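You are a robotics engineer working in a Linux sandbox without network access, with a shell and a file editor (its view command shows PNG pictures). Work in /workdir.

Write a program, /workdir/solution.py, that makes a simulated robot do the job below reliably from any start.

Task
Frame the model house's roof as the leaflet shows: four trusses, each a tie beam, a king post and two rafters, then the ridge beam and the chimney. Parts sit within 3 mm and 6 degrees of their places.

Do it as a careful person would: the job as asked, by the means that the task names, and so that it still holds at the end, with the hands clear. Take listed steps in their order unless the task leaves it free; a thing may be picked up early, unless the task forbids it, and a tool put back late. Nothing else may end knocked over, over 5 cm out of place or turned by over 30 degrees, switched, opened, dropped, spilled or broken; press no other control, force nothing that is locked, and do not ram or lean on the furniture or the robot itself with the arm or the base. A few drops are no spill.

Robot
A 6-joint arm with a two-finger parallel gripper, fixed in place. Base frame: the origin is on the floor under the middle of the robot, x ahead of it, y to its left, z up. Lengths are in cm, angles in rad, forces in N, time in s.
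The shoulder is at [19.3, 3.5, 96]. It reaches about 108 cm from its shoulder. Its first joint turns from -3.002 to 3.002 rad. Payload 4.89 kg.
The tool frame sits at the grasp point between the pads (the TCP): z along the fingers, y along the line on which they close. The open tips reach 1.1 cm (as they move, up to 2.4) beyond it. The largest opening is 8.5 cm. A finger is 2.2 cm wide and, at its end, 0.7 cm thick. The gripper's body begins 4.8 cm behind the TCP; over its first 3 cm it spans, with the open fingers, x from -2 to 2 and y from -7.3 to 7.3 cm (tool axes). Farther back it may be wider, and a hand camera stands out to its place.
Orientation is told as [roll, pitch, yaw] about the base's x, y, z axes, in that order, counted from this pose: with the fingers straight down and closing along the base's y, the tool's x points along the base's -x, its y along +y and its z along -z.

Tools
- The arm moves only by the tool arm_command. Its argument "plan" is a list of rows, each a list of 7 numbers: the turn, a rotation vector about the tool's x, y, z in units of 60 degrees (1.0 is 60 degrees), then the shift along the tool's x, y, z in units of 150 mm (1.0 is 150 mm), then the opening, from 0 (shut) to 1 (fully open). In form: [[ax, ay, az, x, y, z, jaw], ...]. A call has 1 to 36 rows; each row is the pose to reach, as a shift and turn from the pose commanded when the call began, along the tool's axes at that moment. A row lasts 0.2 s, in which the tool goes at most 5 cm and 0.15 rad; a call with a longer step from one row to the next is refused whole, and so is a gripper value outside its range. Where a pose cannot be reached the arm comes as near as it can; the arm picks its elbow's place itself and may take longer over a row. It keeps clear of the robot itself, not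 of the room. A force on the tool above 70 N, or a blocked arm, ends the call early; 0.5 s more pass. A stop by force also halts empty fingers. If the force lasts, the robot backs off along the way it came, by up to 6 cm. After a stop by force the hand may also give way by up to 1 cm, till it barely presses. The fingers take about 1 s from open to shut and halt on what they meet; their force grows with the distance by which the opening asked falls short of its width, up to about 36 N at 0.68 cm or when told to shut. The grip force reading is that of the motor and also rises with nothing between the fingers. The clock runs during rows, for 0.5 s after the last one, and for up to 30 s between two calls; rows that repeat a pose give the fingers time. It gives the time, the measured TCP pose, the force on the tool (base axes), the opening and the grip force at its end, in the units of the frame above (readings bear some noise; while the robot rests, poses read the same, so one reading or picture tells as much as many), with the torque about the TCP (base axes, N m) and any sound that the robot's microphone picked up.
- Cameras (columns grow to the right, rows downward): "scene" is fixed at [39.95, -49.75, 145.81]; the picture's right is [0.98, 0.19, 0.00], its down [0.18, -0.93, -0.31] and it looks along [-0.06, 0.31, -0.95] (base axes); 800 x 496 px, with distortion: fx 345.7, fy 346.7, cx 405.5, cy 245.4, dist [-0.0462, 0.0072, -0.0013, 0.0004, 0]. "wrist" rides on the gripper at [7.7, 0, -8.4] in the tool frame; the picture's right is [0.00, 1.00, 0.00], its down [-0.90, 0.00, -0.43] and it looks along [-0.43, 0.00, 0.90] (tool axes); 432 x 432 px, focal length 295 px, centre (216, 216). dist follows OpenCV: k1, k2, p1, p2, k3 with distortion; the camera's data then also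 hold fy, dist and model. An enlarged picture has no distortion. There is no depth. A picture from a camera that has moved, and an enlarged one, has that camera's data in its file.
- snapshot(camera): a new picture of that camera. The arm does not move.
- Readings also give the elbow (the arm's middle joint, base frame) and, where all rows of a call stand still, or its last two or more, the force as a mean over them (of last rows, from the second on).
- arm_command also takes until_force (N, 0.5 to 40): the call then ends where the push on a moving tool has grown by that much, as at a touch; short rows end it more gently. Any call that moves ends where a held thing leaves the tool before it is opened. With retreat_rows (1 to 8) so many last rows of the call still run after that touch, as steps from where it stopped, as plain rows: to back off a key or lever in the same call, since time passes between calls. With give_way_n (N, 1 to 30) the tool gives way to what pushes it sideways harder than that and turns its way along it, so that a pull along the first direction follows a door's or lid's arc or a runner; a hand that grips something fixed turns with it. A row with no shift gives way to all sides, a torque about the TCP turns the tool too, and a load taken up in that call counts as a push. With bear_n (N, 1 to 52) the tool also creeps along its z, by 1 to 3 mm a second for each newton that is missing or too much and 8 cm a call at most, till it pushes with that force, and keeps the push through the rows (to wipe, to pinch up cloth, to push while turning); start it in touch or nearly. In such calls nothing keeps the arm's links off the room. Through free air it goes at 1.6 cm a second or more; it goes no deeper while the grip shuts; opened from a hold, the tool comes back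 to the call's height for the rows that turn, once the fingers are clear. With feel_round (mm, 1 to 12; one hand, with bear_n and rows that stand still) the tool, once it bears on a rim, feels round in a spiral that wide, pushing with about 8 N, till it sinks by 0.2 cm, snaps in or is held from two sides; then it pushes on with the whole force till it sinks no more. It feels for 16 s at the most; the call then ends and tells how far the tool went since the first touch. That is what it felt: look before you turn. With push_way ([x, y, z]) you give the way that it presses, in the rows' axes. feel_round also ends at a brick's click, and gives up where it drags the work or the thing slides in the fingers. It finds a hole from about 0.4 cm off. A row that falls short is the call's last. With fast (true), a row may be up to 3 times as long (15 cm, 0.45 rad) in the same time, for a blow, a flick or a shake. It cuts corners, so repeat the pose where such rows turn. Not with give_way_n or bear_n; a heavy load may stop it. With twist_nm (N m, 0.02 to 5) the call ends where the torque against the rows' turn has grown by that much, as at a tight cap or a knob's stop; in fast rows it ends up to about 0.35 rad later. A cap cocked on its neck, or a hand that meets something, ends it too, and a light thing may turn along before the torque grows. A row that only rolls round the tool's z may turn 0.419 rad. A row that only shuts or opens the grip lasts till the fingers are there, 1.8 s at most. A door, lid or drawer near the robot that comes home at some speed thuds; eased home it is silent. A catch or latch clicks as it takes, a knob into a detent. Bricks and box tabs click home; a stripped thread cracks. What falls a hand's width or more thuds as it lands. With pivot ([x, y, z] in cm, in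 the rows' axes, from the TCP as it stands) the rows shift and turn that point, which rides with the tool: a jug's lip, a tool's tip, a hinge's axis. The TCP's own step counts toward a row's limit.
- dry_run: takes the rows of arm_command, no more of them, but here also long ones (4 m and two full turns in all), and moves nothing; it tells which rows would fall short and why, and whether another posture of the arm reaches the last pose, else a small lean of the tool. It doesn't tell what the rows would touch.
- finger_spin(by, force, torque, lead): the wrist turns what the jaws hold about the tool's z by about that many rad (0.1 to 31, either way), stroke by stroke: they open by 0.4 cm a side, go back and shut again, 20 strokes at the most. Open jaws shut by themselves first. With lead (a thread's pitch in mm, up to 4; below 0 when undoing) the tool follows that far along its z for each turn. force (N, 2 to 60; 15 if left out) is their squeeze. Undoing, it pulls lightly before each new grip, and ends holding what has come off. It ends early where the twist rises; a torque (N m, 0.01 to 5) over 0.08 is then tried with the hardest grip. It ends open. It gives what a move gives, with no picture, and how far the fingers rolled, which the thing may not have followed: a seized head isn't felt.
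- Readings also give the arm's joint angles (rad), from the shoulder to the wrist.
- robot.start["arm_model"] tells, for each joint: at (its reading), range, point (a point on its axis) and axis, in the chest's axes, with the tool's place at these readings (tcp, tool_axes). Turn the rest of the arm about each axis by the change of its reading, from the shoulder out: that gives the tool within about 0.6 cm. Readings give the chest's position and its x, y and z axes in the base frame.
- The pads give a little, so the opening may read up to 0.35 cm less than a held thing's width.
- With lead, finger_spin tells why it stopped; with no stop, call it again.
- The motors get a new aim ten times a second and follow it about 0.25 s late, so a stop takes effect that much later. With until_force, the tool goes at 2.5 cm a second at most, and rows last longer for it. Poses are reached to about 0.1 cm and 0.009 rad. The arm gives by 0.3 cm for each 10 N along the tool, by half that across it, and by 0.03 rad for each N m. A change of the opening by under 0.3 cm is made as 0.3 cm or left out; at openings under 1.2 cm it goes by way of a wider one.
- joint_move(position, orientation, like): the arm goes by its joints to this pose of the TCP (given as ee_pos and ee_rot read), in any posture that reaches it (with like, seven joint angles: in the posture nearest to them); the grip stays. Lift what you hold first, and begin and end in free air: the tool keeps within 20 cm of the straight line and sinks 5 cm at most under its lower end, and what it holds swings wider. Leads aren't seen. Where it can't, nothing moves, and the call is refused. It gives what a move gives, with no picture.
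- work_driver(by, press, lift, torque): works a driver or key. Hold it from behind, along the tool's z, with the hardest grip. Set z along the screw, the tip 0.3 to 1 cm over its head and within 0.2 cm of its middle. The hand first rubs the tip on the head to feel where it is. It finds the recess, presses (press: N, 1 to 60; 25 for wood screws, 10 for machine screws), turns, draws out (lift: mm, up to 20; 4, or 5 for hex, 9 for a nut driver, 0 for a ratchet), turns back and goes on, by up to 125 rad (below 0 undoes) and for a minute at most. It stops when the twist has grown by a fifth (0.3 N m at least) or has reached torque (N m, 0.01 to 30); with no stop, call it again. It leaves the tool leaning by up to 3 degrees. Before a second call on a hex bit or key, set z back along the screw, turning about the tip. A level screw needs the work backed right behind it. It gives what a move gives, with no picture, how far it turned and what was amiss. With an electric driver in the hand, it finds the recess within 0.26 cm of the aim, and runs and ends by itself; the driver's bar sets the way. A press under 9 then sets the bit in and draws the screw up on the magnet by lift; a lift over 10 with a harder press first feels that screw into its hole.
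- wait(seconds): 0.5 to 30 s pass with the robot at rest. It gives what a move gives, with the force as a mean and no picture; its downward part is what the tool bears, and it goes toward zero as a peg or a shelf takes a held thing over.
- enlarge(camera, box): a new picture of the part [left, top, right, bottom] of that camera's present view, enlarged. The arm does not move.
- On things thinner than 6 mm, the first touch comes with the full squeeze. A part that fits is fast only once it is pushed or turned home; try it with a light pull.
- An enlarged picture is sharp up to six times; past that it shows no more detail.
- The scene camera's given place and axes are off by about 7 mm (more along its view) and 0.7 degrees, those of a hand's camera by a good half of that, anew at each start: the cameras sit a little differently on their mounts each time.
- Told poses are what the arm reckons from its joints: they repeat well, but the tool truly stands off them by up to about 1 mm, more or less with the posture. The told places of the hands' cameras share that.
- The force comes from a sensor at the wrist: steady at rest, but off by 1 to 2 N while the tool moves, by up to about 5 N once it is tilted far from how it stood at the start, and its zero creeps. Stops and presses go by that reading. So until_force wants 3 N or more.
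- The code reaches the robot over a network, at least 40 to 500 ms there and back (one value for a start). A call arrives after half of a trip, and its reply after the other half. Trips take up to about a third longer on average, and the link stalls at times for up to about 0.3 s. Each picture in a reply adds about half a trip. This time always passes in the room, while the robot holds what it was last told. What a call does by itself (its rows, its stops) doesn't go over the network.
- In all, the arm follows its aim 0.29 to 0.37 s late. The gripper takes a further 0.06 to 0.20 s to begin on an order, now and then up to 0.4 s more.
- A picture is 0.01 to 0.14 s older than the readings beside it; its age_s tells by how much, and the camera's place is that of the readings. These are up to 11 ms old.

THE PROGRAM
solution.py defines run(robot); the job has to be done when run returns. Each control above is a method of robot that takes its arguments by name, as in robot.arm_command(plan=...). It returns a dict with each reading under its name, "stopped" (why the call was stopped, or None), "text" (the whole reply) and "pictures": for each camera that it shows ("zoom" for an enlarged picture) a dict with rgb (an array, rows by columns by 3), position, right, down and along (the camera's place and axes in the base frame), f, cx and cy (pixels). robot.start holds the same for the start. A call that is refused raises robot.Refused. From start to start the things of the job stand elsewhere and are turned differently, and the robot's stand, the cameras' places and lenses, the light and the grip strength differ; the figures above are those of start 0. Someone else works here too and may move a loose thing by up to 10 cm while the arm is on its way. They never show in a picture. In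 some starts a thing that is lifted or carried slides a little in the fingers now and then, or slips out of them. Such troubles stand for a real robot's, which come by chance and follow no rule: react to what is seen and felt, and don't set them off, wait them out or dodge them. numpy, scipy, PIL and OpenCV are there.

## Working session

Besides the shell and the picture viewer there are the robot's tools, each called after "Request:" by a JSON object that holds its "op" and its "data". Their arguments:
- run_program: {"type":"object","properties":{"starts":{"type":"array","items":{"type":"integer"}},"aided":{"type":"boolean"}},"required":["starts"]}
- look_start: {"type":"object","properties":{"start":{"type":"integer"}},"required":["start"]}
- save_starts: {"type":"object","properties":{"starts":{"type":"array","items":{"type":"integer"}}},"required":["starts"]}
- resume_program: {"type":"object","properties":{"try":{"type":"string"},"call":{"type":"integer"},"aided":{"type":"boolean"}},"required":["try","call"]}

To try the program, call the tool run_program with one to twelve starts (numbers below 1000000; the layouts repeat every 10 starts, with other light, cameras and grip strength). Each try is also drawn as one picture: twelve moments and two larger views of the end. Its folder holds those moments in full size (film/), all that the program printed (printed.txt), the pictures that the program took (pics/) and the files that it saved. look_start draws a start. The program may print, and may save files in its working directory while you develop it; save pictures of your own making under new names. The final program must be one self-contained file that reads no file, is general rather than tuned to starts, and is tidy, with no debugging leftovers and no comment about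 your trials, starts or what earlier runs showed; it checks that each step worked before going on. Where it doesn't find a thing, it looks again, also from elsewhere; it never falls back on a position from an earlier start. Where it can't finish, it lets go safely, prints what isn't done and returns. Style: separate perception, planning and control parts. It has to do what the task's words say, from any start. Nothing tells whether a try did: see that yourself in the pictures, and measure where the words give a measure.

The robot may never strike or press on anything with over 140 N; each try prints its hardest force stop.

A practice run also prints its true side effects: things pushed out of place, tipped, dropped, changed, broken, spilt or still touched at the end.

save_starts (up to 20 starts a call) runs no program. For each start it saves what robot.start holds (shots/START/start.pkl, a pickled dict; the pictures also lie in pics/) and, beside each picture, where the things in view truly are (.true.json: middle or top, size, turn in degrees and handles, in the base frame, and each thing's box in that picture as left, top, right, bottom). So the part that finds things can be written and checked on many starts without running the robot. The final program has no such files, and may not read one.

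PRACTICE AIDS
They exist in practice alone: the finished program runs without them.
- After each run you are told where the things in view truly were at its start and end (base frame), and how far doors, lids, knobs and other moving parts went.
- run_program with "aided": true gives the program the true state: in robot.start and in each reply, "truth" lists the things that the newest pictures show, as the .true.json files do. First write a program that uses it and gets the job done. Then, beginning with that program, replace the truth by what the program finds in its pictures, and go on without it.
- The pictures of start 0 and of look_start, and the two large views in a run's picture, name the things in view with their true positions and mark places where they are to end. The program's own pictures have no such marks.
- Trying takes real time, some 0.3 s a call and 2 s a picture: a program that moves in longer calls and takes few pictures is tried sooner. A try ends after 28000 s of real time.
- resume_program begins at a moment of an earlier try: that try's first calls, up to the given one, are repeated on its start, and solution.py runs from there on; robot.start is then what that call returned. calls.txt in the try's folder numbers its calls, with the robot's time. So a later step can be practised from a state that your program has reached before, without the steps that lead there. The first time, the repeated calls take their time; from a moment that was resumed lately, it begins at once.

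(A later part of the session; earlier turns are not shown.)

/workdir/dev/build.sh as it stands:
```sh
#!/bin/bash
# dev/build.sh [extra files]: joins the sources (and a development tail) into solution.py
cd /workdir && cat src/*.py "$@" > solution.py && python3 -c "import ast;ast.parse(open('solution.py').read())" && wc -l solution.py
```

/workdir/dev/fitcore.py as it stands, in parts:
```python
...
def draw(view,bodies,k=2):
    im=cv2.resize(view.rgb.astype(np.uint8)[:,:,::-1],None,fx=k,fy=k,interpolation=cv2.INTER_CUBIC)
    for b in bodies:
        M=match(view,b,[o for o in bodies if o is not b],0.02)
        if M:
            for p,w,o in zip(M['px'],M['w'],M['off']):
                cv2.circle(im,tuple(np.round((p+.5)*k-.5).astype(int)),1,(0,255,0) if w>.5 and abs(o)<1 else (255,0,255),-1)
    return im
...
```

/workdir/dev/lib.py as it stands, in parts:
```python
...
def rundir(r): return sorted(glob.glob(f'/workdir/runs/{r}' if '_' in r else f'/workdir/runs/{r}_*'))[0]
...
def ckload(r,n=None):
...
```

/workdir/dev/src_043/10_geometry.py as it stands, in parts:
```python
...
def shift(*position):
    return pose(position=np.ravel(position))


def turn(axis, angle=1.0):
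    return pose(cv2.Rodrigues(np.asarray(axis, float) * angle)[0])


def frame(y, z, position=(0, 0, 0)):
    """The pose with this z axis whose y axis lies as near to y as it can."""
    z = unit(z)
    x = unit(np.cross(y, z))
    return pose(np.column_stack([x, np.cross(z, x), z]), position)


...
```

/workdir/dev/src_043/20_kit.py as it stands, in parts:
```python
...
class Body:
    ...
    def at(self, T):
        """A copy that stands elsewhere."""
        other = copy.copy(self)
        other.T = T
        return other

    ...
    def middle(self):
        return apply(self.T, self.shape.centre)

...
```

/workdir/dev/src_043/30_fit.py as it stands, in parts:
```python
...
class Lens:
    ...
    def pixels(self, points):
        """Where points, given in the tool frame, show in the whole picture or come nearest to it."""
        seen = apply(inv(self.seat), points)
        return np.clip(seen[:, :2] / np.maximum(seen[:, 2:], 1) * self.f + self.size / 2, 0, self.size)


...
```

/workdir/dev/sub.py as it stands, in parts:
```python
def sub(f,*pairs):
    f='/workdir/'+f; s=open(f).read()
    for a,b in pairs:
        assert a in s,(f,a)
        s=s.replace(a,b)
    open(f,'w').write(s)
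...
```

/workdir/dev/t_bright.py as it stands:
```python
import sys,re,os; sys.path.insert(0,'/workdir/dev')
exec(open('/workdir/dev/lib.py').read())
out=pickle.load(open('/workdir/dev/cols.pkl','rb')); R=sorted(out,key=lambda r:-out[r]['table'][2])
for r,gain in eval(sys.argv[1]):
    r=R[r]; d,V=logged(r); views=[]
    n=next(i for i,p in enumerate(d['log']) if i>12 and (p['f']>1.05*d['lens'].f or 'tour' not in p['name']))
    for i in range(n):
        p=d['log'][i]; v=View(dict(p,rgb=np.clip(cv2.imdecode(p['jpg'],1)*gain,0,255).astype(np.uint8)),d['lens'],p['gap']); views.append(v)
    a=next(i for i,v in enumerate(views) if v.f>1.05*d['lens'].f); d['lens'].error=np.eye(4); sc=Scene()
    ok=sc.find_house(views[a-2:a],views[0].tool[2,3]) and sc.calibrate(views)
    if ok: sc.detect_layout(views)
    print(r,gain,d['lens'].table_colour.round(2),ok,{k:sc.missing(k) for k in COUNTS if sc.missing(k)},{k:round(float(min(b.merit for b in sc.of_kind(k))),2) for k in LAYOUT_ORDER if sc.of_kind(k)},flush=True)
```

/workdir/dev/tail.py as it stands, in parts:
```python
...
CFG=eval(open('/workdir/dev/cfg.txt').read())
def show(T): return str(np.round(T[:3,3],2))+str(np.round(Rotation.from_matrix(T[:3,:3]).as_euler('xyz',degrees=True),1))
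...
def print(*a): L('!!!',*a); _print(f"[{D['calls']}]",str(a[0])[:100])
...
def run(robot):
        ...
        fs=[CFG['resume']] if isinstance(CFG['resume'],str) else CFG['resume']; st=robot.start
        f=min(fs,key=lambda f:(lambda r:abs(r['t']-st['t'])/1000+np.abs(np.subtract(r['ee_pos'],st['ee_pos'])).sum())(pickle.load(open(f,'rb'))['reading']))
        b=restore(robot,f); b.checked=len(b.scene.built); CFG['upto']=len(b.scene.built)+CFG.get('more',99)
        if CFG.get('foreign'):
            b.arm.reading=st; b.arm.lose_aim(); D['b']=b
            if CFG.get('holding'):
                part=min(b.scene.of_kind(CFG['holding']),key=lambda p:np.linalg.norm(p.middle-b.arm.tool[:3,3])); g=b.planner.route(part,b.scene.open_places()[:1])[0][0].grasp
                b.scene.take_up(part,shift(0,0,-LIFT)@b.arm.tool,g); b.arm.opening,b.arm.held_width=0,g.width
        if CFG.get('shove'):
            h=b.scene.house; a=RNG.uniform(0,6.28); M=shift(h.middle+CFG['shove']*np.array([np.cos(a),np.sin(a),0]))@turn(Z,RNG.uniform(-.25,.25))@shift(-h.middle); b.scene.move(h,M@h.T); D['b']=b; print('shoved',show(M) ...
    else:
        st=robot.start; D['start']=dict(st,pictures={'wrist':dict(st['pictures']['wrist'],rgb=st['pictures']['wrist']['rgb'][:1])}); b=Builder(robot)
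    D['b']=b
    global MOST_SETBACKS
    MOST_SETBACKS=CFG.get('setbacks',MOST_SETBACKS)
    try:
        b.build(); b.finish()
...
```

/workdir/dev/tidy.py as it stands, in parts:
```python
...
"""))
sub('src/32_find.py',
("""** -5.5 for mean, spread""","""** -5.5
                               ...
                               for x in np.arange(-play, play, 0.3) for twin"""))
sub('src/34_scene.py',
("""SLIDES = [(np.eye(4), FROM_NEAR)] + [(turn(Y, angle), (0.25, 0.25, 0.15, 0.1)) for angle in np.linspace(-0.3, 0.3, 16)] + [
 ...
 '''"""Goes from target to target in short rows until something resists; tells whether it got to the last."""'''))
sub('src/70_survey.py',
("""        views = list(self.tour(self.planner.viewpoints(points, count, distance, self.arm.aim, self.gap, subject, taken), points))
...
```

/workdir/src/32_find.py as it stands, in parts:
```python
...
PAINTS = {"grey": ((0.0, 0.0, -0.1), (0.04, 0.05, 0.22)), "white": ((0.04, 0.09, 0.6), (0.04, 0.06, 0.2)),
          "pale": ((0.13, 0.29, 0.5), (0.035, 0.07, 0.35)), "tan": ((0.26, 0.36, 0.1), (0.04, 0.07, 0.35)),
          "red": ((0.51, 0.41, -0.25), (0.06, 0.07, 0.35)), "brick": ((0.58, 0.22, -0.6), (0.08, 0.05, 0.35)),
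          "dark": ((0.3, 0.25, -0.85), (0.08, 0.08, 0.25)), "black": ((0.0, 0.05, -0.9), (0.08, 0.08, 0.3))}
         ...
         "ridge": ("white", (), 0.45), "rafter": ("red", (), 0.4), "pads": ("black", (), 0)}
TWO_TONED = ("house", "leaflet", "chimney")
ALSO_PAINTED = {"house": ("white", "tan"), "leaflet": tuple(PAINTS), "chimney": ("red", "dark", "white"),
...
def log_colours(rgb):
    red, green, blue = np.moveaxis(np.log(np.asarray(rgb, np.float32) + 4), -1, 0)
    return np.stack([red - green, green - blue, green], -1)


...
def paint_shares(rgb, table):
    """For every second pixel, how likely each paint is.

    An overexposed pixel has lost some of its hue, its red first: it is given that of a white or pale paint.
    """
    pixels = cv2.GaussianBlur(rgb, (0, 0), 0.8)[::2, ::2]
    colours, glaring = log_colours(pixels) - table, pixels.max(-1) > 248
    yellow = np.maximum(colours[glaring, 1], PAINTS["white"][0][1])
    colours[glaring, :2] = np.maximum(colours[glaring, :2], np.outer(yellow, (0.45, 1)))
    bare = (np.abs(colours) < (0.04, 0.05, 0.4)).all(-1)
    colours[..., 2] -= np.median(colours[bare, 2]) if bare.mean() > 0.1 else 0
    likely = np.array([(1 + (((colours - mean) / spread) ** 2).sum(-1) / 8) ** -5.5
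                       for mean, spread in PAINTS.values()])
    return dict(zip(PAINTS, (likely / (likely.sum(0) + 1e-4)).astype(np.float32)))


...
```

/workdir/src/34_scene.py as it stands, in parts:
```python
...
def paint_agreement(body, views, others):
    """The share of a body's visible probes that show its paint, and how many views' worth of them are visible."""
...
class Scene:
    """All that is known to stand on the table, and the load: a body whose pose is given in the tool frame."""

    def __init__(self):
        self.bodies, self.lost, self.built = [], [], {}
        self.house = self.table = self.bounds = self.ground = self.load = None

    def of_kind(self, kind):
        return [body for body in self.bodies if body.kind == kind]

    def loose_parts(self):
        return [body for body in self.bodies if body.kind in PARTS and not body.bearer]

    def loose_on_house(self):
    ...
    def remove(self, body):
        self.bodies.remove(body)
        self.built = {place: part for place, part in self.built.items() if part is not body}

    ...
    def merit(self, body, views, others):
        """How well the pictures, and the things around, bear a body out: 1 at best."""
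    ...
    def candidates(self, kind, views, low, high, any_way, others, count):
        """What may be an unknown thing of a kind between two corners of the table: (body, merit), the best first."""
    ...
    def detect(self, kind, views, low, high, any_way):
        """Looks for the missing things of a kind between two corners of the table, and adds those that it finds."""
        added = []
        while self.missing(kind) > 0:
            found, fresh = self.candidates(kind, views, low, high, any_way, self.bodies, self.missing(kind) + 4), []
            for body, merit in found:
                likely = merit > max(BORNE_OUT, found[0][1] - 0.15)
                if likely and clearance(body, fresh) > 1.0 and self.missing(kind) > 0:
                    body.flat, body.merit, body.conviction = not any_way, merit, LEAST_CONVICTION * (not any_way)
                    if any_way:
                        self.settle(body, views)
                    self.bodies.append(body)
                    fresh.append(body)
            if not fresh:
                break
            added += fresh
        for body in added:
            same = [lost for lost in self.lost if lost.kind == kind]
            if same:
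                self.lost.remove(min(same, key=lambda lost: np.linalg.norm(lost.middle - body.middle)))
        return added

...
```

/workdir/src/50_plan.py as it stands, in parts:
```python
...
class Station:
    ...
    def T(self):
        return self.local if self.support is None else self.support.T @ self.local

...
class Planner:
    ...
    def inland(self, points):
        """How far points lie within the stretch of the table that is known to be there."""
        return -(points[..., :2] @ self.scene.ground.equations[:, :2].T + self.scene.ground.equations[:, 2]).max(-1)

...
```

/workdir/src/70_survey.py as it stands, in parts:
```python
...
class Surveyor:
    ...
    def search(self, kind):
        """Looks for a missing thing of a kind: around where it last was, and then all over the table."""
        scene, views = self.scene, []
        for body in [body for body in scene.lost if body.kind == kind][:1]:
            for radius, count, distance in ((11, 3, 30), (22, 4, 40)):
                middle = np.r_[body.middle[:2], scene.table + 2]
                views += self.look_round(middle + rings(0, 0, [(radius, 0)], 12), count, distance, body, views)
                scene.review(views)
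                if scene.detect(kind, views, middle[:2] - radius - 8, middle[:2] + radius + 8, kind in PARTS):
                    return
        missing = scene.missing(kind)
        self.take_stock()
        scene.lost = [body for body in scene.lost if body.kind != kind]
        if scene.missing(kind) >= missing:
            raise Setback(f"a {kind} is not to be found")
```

```bash
cd /workdir && python3 - <<'E'
import sys; sys.path.insert(0,'dev')
from sub import sub
sub('src/32_find.py',
('''    An overexposed pixel has lost some of its hue, its red first: it is given that of a white or pale paint.
''','''    An overexposed pixel loses its hue as first its red and then its green run over; it is given back a likely one.
'''),
('''    colours, glaring = log_colours(pixels) - table, pixels.max(-1) > 248
    yellow = np.maximum(colours[glaring, 1], PAINTS["white"][0][1])
''','''    colours, glaring = log_colours(pixels) - table, pixels.max(-1) > GLARING
    yellow = np.maximum(colours[glaring, 1] * np.where(pixels[glaring, 1] > GLARING, 1.5, 1), PAINTS["white"][0][1])
'''),
('''TWO_TONED = ''','''GLARING = 248
TWO_TONED = '''))
E
export OMP_NUM_THREADS=1 OPENBLAS_NUM_THREADS=1; (python3 dev/t_bright.py "[(0,1.),(1,1.),(2,1.),(3,1.),(4,1.)]" > /tmp/a.txt 2>&1 &  python3 dev/t_bright.py "[(0,1.1),(1,1.1),(2,1.1),(3,1.2),(4,1.2)]" > /tmp/b.txt 2>&1; wait); cat /tmp/a.txt /tmp/b.txt; grep -h "detect rafter" runs/026_start73/log.txt runs/043_start113/log.txt | sed -E 's/\[\(.*\)\]/../' | head
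```

```text
026_start73 1.0 [0.03 0.04 5.06] True {'rafter': 1} {'leaflet': 0.84, 'chimney': 0.83, 'rack': 0.67, 'post': 0.81, 'stand': 0.87, 'holder': 0.76, 'tie': 0.84, 'ridge': 0.8, 'rafter': 0.82}
031_start85 1.0 [0.01 0.11 5.05] True {} {'leaflet': 0.81, 'chimney': 0.8, 'rack': 0.74, 'post': 0.75, 'stand': 0.71, 'holder': 0.78, 'tie': 0.73, 'ridge': 0.73, 'rafter': 0.77}
043_start115 1.0 [-0.01  0.09  5.02] True {} {'leaflet': 0.82, 'chimney': 0.79, 'rack': 0.73, 'post': 0.73, 'stand': 0.76, 'holder': 0.77, 'tie': 0.7, 'ridge': 0.71, 'rafter': 0.71}
021_start56 1.0 [-0.03  0.04  4.98] True {} {'leaflet': 0.91, 'chimney': 0.83, 'rack': 0.67, 'post': 0.77, 'stand': 0.81, 'holder': 0.79, 'tie': 0.82, 'ridge': 0.79, 'rafter': 0.74}
021_start58 1.0 [0.01 0.   5.  ] True {} {'leaflet': 0.9, 'chimney': 0.82, 'rack': 0.68, 'post': 0.73, 'stand': 0.81, 'holder': 0.84, 'tie': 0.81, 'ridge': 0.73, 'rafter': 0.59}
026_start73 1.1 [0.03 0.04 5.16] True {'rafter': 1} {'leaflet': 0.83, 'chimney': 0.83, 'rack': 0.67, 'post': 0.81, 'stand': 0.87, 'holder': 0.75, 'tie': 0.84, 'ridge': 0.77, 'rafter': 0.82}
031_start85 1.1 [0.01 0.11 5.15] True {} {'leaflet': 0.82, 'chimney': 0.8, 'rack': 0.74, 'post': 0.74, 'stand': 0.71, 'holder': 0.79, 'tie': 0.69, 'ridge': 0.68, 'rafter': 0.77}
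043_start115 1.1 [-0.01  0.09  5.12] True {} {'leaflet': 0.82, 'chimney': 0.79, 'rack': 0.73, 'post': 0.73, 'stand': 0.76, 'holder': 0.77, 'tie': 0.65, 'ridge': 0.65, 'rafter': 0.71}
021_start56 1.2 [-0.03  0.04  5.16] True {} {'leaflet': 0.91, 'chimney': 0.83, 'rack': 0.67, 'post': 0.77, 'stand': 0.81, 'holder': 0.79, 'tie': 0.79, 'ridge': 0.72, 'rafter': 0.74}
021_start58 1.2 [0.01 0.   5.19] True {} {'leaflet': 0.9, 'chimney': 0.65, 'rack': 0.68, 'post': 0.72, 'stand': 0.81, 'holder': 0.84, 'tie': 0.77, 'ridge': 0.65, 'rafter': 0.56}
[42 t=68] detect rafter .. missing 0 19.4s
[42 t=56] detect rafter .. missing 0 11.1s
```

```bash
cd /workdir && export OMP_NUM_THREADS=1 OPENBLAS_NUM_THREADS=1; sed 's/^out=pickle/GLARING=999\nout=pickle/' dev/t_bright.py > /tmp/tb.py; echo "    print([b.middle.round(1).tolist() for b in sc.of_kind('rafter')],n)" >> /tmp/tb.py; python3 /tmp/tb.py "[(0,1.)]"; grep -h "detect rafter" runs/026_start73/log.txt | head -1
```

```text
026_start73 1.0 [0.03 0.04 5.06] True {'tie': 2, 'rafter': 1} {'leaflet': 0.84, 'chimney': 0.83, 'rack': 0.67, 'post': 0.81, 'stand': 0.87, 'holder': 0.76, 'tie': 0.85, 'ridge': 0.78, 'rafter': 0.82}
[[57.6, 67.5, 74.7], [31.2, 96.8, 75.1], [26.2, 68.9, 77.2], [38.5, 82.0, 75.0], [19.3, 62.0, 74.7], [31.4, 74.8, 75.8], [12.9, 61.5, 74.7]] 21
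[42 t=68] detect rafter [([57.6, 67.5, 74.7], 0.9, True), ([31.2, 96.8, 75.1], 0.86, False), ([26.2, 68.9, 77.2], 0.86, False), ([31.4, 74.8, 75.8], 0.84, False), ([14.9, 90.0, 74.7], 0.83, False), ([12.9, 61.5, 74.7], 0.86, True), ([19.3, 62.0, 74.7], 0.88, False), ([38.6, 81.9, 75.1], 0.59, False)] missing 0 19.4s
```

```bash
cd /workdir && export OMP_NUM_THREADS=1 OPENBLAS_NUM_THREADS=1; cp dev/t_bright.py /tmp/tb.py; cat >> /tmp/tb.py <<'E'
    s2=ckload(r,min(int(f.split('ck')[-1][:-4]) for f in glob.glob(rundir(r)+'/ck*.pkl'))).scene
    b=min(s2.of_kind('rafter'),key=lambda b:np.linalg.norm(b.middle[:2]-(14.9,90))); print(show(b.T),sc.bounds,s2.bounds,sc.merit(b,views,sc.bodies),paint_agreement(b,views,sc.bodies))
    for c,m in sc.candidates('rafter',views,*sc.bounds,True,sc.bodies,5): print(show(c.T),'%.2f'%m)
    ims=[draw(v,[b],1,sc.bodies) for v in views if paint_agreement(b,[v],sc.bodies)[1]>.2]; print(len(ims),[p['name'] for p in d['log'][17:24]])
    cv2.imwrite('/workdir/v/a.png',np.hstack(ims[:4]))
E
python3 /tmp/tb.py "[(0,1.)]"
```

```text
026_start73 1.0 [0.03 0.04 5.06] True {'rafter': 1} {'leaflet': 0.84, 'chimney': 0.83, 'rack': 0.67, 'post': 0.81, 'stand': 0.87, 'holder': 0.76, 'tie': 0.84, 'ridge': 0.8, 'rafter': 0.82}
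[14.94 89.95 74.71][94.5  3.7 18.8] (array([-19.809,  -4.423]), array([ 95.967, 106.937])) (array([-19.809,  -4.422]), array([ 95.967, 106.936])) 0.8220503660565348 (np.float64(0.8568897089682335), np.float64(5.041666666666667))
[14.57 89.49 74.56][ -90.1   -2.2 -100.2] 0.52
[16.66 91.17 75.12][ -74.3   -3.5 -106.7] 0.43
[12.9  87.67 74.85][ 179.4   22.6 -132.2] 0.35
6 ['36 tour', '38 tour', '40 tour', '42 tour', '44 tour', '46 tour', '49 tour']
```

View /workdir/v/a.png

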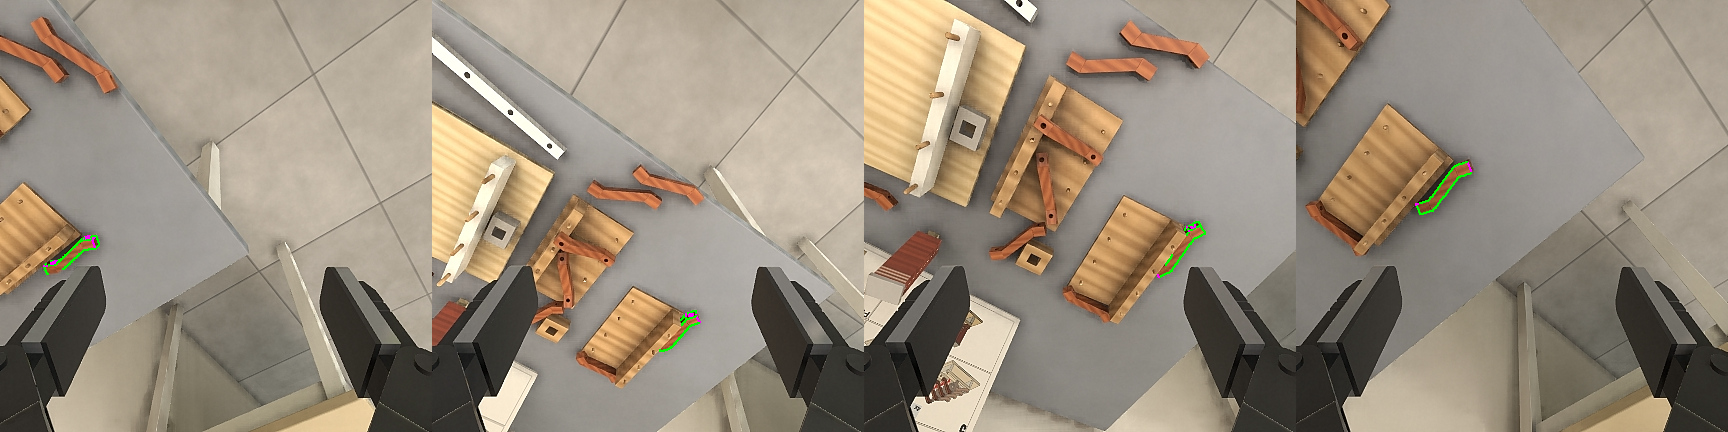

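```bash
cd /workdir && python3 - <<'E'
import sys; sys.path.insert(0,'dev')
from sub import sub
sub('src/34_scene.py',
('''    """All that is known to stand on the table, and the load: a body whose pose is given in the tool frame."""
''','''    """All that is known to stand on the table, and the load: a body whose pose is given in the tool frame.

    A hunch is what came nearest to being taken for a missing thing of its kind.
    """
'''),
('''        self.bodies, self.lost, self.built = [], [], {}
''','''        self.bodies, self.lost, self.built, self.hunches = [], [], {}, {}
'''),
('''            if not fresh:
                break
''','''            self.hunches[kind] = [body for body, _ in found[:1] if not fresh]
            if not fresh:
                break
'''))
sub('src/70_survey.py',
('''        """Looks for a missing thing of a kind: around where it last was, and then all over the table."""
        scene, views = self.scene, []
        for body in [body for body in scene.lost if body.kind == kind][:1]:
''','''        """Looks for a missing thing of a kind: around where it last was or may be, and then all over the table."""
        scene, views = self.scene, []
        hunches = [body for body in scene.hunches.pop(kind, []) if self.planner.inland(body.middle) > -10]
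        for body in [body for body in scene.lost + hunches if body.kind == kind][:1]:
'''))
t=open('dev/tail.py').read()
if "forget" not in t:
    t=t.replace("        if CFG.get('shove'):","""        if CFG.get('forget'):
            gone=[p for p in b.scene.loose_parts() if p.kind==CFG['forget']]
            for p in gone: b.scene.remove(p)
            b.scene.hunches[CFG['forget']]=[gone[0].at(shift(1,1,0)@gone[0].T@turn(Z,.3))]
        if CFG.get('shove'):""",1)
    open('dev/tail.py','w').write(t)
E
echo "dict(resume='/workdir/runs/043_start113/ck525.pkl',forget='rafter',shove=7)" > dev/cfg.txt; dev/build.sh dev/tail.py; grep -A3 "checkpoint 525" runs/043_start113/log.txt | cut -c1-150
```

```text
2781 solution.py
[525 t=1196] --- checkpoint 525 built 15
[525 t=1196]  route rafter [65.3 36.5 74.6] 15.0 [(1.35, 2.15, 'holder', 'lean 54 camz -0.59'), (1.4, 3.0, 'house', 'lean 60 camz 0.87')] 0.7s
[525 t=1196] TAKE rafter [65.28 36.54 74.63][  91.     0.4 -108.5] tip [ 0.1  0.3 -0.2] lean 45 camz 0.71
[527 t=1201]   follow pic 164 rafter True 0.93 False [65.25 36.53 74.61][  90.4    0.  -108.5] moved [ 0.01 -0.02  0.03][-0.5  0.   0.4]
```

Request:
{"op": "resume_program", "data": {"try": "043_start113", "call": 525}}

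```text
start 113: the program ran to its end; ended at 1452 s after 119 calls; force stops 0; side effects: none; picture: runs/047_start113/film.png
truly, at the start (base frame, cm): model house middle [46.0, 56.9, 77.8], turned -42.0 degrees; rafter middle [57.7, 67.4, 74.7], turned 106.0 degrees; rafter middle [26.3, 68.8, 77.2], turned 127.0 degrees; rafter middle [38.7, 81.8, 75.0], turned -7.0 degrees; rafter middle [31.4, 74.7, 75.8], turned 81.0 degrees; rafter middle [14.9, 89.9, 74.7], turned -161.0 degrees; rafter middle [19.4, 61.9, 74.7], turned 134.0 degrees; rafter middle [12.9, 61.4, 74.7], turned 123.0 degrees; rafter middle [31.3, 96.8, 75.1], turned 98.0 degrees; tie beam middle [56.2, 41.7, 74.7], turned 46.0 degrees; king post middle [77.8, 22.5, 79.5], turned -27.0 degrees; tie beam middle [64.7, 39.9, 74.7], turned 31.0 degrees; king post middle [80.0, 26.7, 79.5], turned -27.0 degrees; tie beam middle [59.6, 22.1, 74.7], turned 144.0 degrees; king post middle [82.1, 30.9, 79.5], turned -27.0 degrees; tie beam middle [76.3, 40.8, 74.7], turned 37.0 degrees
truly, at the end (base frame, cm): model house middle [46.0, 56.9, 77.8], turned -42.0 degrees; rafter middle [57.6, 58.5, 83.2], turned -42.0 degrees; rafter middle [41.2, 57.3, 83.2], turned 138.0 degrees; rafter middle [45.5, 45.3, 83.2], turned -42.0 degrees; rafter middle [37.1, 52.8, 83.2], turned 138.0 degrees; rafter middle [49.4, 49.7, 83.2], turned -42.0 degrees; rafter middle [49.2, 66.1, 83.2], turned 138.0 degrees; rafter middle [45.2, 61.7, 83.2], turned 137.0 degrees; rafter middle [53.5, 54.1, 83.2], turned -43.0 degrees; tie beam middle [41.3, 49.0, 79.9], turned -42.0 degrees; king post middle [53.4, 62.3, 84.3], turned -42.0 degrees; tie beam middle [45.3, 53.4, 79.9], turned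 138.0 degrees; king post middle [49.3, 57.9, 84.3], turned 138.0 degrees; tie beam middle [53.4, 62.3, 79.9], turned -42.0 degrees; king post middle [45.3, 53.4, 84.3], turned -43.0 degrees; tie beam middle [49.4, 57.9, 79.9], turned 138.0 degrees
[525] shoved
[644] The roof is framed.
```

```bash
cd /workdir && grep -v "sight\|press\|grip\|checkpoint" runs/047_start113/log.txt | cut -c1-150 | head -50
```

```text
[525 t=1196] !!! shoved [ 0.27 -8.73  0.  ][0.  0.  2.9]
[531 t=1205] ROOF house 0.14 [-0.01  0.04] [0.04, 0.14, 0.25, 0.17, -0.08, 0.05, 0.09, 0.12, 0.06, 0.26, 0.19, 0.24, 0.03, 0.29, 0.43]
[537 t=1218] SEEK True 6 [47.41 55.71 73.89][  0.   -0.  -42.3] moved [-2.01  6.68  0.  ][-0.  -0.  -2.8] 14.4s
[543 t=1240] ROOF house 0.84 [-0.03 -0.05] [0.74, 0.83, 0.71, 0.82, 0.75, 0.68, 0.67, 0.79, 0.86, 0.9, 0.87, 0.95, 0.83, 0.87, 0.81]
[547 t=1246]   examine pic 10 ridge True 0.97 True [33.09 46.15 74.76][ -0.    0.  126.7] moved [-4.34  6.04 -0.  ][-0.   0.   2.8]
[553 t=1257] detect rafter [([65.3, 36.6, 74.6], 0.88, True)] missing 0 0.5s
[557 t=1269]   examine pic 15 rafter True 0.96 True [65.28 36.61 74.61][  90.    -0.  -108.6] moved [-0.02 -0.   -0.01][ 0. -0.  0.]
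[557 t=1269]  route rafter [65.3 36.6 74.6] 11.8 [(1.6, 2.4, 'holder', 'lean 60 camz 0.87'), (1.4, 3.0, 'house', 'lean 60 camz 0.87')] 2.1s
[557 t=1269] TAKE rafter [65.28 36.61 74.61][  90.    -0.  -108.6] tip [ 3.8  0.  -1.8] lean 30 camz -0.50
[559 t=1276]   follow pic 16 rafter True 0.93 True [65.23 36.67 74.61][  90.     0.  -108.6] moved [-0.04 -0.    0.07][ 0.  -0.1 -0. ]
[562 t=1284] PUT holder
[574 t=1311]   follow pic 20 rafter True 0.90 False [35.76 86.35 78.62][-14.  -88.2 148.4] moved [-0.01 -0.02  0.07][-0.6 -0.   0.5]
[574 t=1311]  route rafter [35.8 86.3 78.6] 7.8 [(1.4, 3.0, 'house', 'lean 60 camz 0.87')] 0.2s
[574 t=1311] TAKE rafter [35.76 86.35 78.62][-14.  -88.2 148.4] tip [-1.2  0.  -0.6] lean 28 camz -0.47
[577 t=1321]   follow pic 21 rafter True 0.96 False [35.69 86.37 78.63][ -9.2 -88.1 143.7] moved [ 0.01  0.03 -0.06][ 0.   0.1 -0.1]
[580 t=1329] PUT rafter 4 on the far side
[592 t=1352]   follow pic 25 rafter True 0.96 False [57.56 58.54 83.07][ -0.    0.6 -42.4] moved [-0.01 -0.   -0.04][-0.1  0.9  0.1]
[592 t=1352] ENTER rafter 4 on the far side True [ 0.02  0.01 -0.02][-0.1  0.7 -0.2]
[598 t=1361] ROOF house 0.83 [0.02 0.05] [0.63, 0.85, 0.71, 0.76, 0.7, 0.66, 0.69, 0.76, 0.86, 0.9, 0.87, 0.94, 0.81, 0.85, 0.79, 0.86]
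[598 t=1361]  route ridge [33.1 46.1 74.8] 4.3 [(1.5, 3.1, 'house', 'lean 0 camz -0.00')] 2.2s
[598 t=1361] TAKE ridge [33.09 46.15 74.76][ -0.    0.  126.7] tip [-6.   0.  -0.2] lean 0 camz 0.00
[600 t=1374]   follow pic 29 ridge True 0.92 True [33.05 46.1  74.76][ -0.    0.  126.7] moved [-0.01  0.06 -0.  ][-0.  0. -0.]
[603 t=1382] PUT ridge beam
[615 t=1401]   follow pic 33 ridge True 0.96 False [47.22 55.69 88.73][-0.   0.3 47.7] moved [-0.02  0.02 -0.01][-0.   0.2 -0.1]
[615 t=1401] ENTER ridge beam True [-0.08  0.06  0.07][0.  0.3 0. ]
[621 t=1409] ROOF house 0.84 [0.01 0.03] [0.71, 0.82, 0.69, 0.74, 0.74, 0.52, 0.65, 0.77, 0.87, 0.84, 0.87, 0.86, 0.94, 0.86, 0.89, 0.85, 0.88]
[621 t=1409]  route chimney [51.5 77.9 80.4] 6.4 [(4.0, 5.6, 'house', 'lean 15 camz -0.26')] 2.6s
[621 t=1409] TAKE chimney [51.52 77.91 73.91][   0.    -0.  -131.7] tip [-0.3  0.  11. ] lean 15 camz -0.26
[623 t=1416]   follow pic 37 chimney True 0.89 True [51.56 77.9  73.91][   0.    -0.  -131.8] moved [-0.01  0.03  0.  ][ 0.  -0.  -0.1]
[626 t=1424] PUT chimney
[638 t=1444]   follow pic 41 chimney True 0.91 False [38.09 63.99 75.12][  0.1  -0.2 -42.3] moved [ 0.01 -0.02 -0.07][0.1 0.1 0. ]
[638 t=1444] ENTER chimney True [ 0.05 -0.02  0.02][ 0.  -0.1 -0. ]
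[644 t=1452] ROOF house 0.83 [0.06 0.03] [0.69, 0.72, 0.73, 0.69, 0.73, 0.63, 0.55, 0.67, 0.85, 0.83, 0.86, 0.85, 0.88, 0.85, 0.86, 0.87, 0.89, 0.85]
[644 t=1452] !!! The roof is framed.
[644 t=1452] END cpu 40
```

```bash
cd /workdir && echo "dict()" > dev/cfg.txt && dev/build.sh && awk 'length>120' solution.py; python3 -m pyflakes solution.py 2>/dev/null; python3 -c "import solution"; grep -n "open(\|pickle\|print(" solution.py; grep -n "def seek_house" -A28 solution.py; cp solution.py dev/solution_048.py; rm -rf dev/src_048; cp -r src dev/src_048
```

```text
2632 solution.py
2607:                print(f"Trying again: {slip}.")
2611:                print(f"Trying again: {trouble}.")
2624:        print(f"Not done: {', '.join(undone)}." if undone else "The roof is framed.")
1336:    def seek_house(self, views):
1337-        """Searches for the house, with all that is on it, around its old place; tells whether the views bear it out.
1338-
1339-        Less will do for that place itself, where fallen parts may hide the house.
1340-        """
1341-        house, start, loose = self.house, self.house.T, self.loose_on_house()
1342-        found = [(self.merit(house, views, self.bodies) + 0.12, start)]
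1343-        spreads = {house: FLAT, **{part: np.zeros(6) for part in self.built.values()}}
1344-        steps = np.array(list(itertools.product(range(-12, 13), repeat=3)))
1345-        poses = np.array([start @ shift(x, y, 0) @ turn(Z, 3 * yaw * DEG) for x, y, yaw in steps])
1346-        match = sum(paint_match(body, views, poses @ inv(start)) * (4 if body is house else 1) for body in spreads)
1347-        for _ in range(5):
1348-            self.move(house, poses[match.argmax()])
1349-            match[np.abs(steps - steps[match.argmax()]).max(1) < 2] = -np.inf
1350-            fit(spreads, views, self.bodies, FROM_AFAR + FROM_NEAR, drift=0)
1351-            good, total = tally(spreads, views, self.bodies).sum(1)
1352-            found.append((max(good / (total + 10), self.merit(house, views, self.bodies)), house.T))
1353-        merit, T = max(found, key=lambda pair: pair[0])
1354-        self.move(house, T if merit > BORNE_OUT else start)
1355-        for part in loose:
1356-            part.T = house.T @ inv(start) @ part.T
1357-        for part in self.loose_on_house():
1358-            part.examined, part.views = False, []
1359-        return merit > BORNE_OUT
1360-
1361-    def track_load(self, view):
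1362-        """Refits the load, which may have slid between the pads; tells whether the picture bears it out.
1363-
1364-        Where little of the load shows, it is taken to sit as it did.
```

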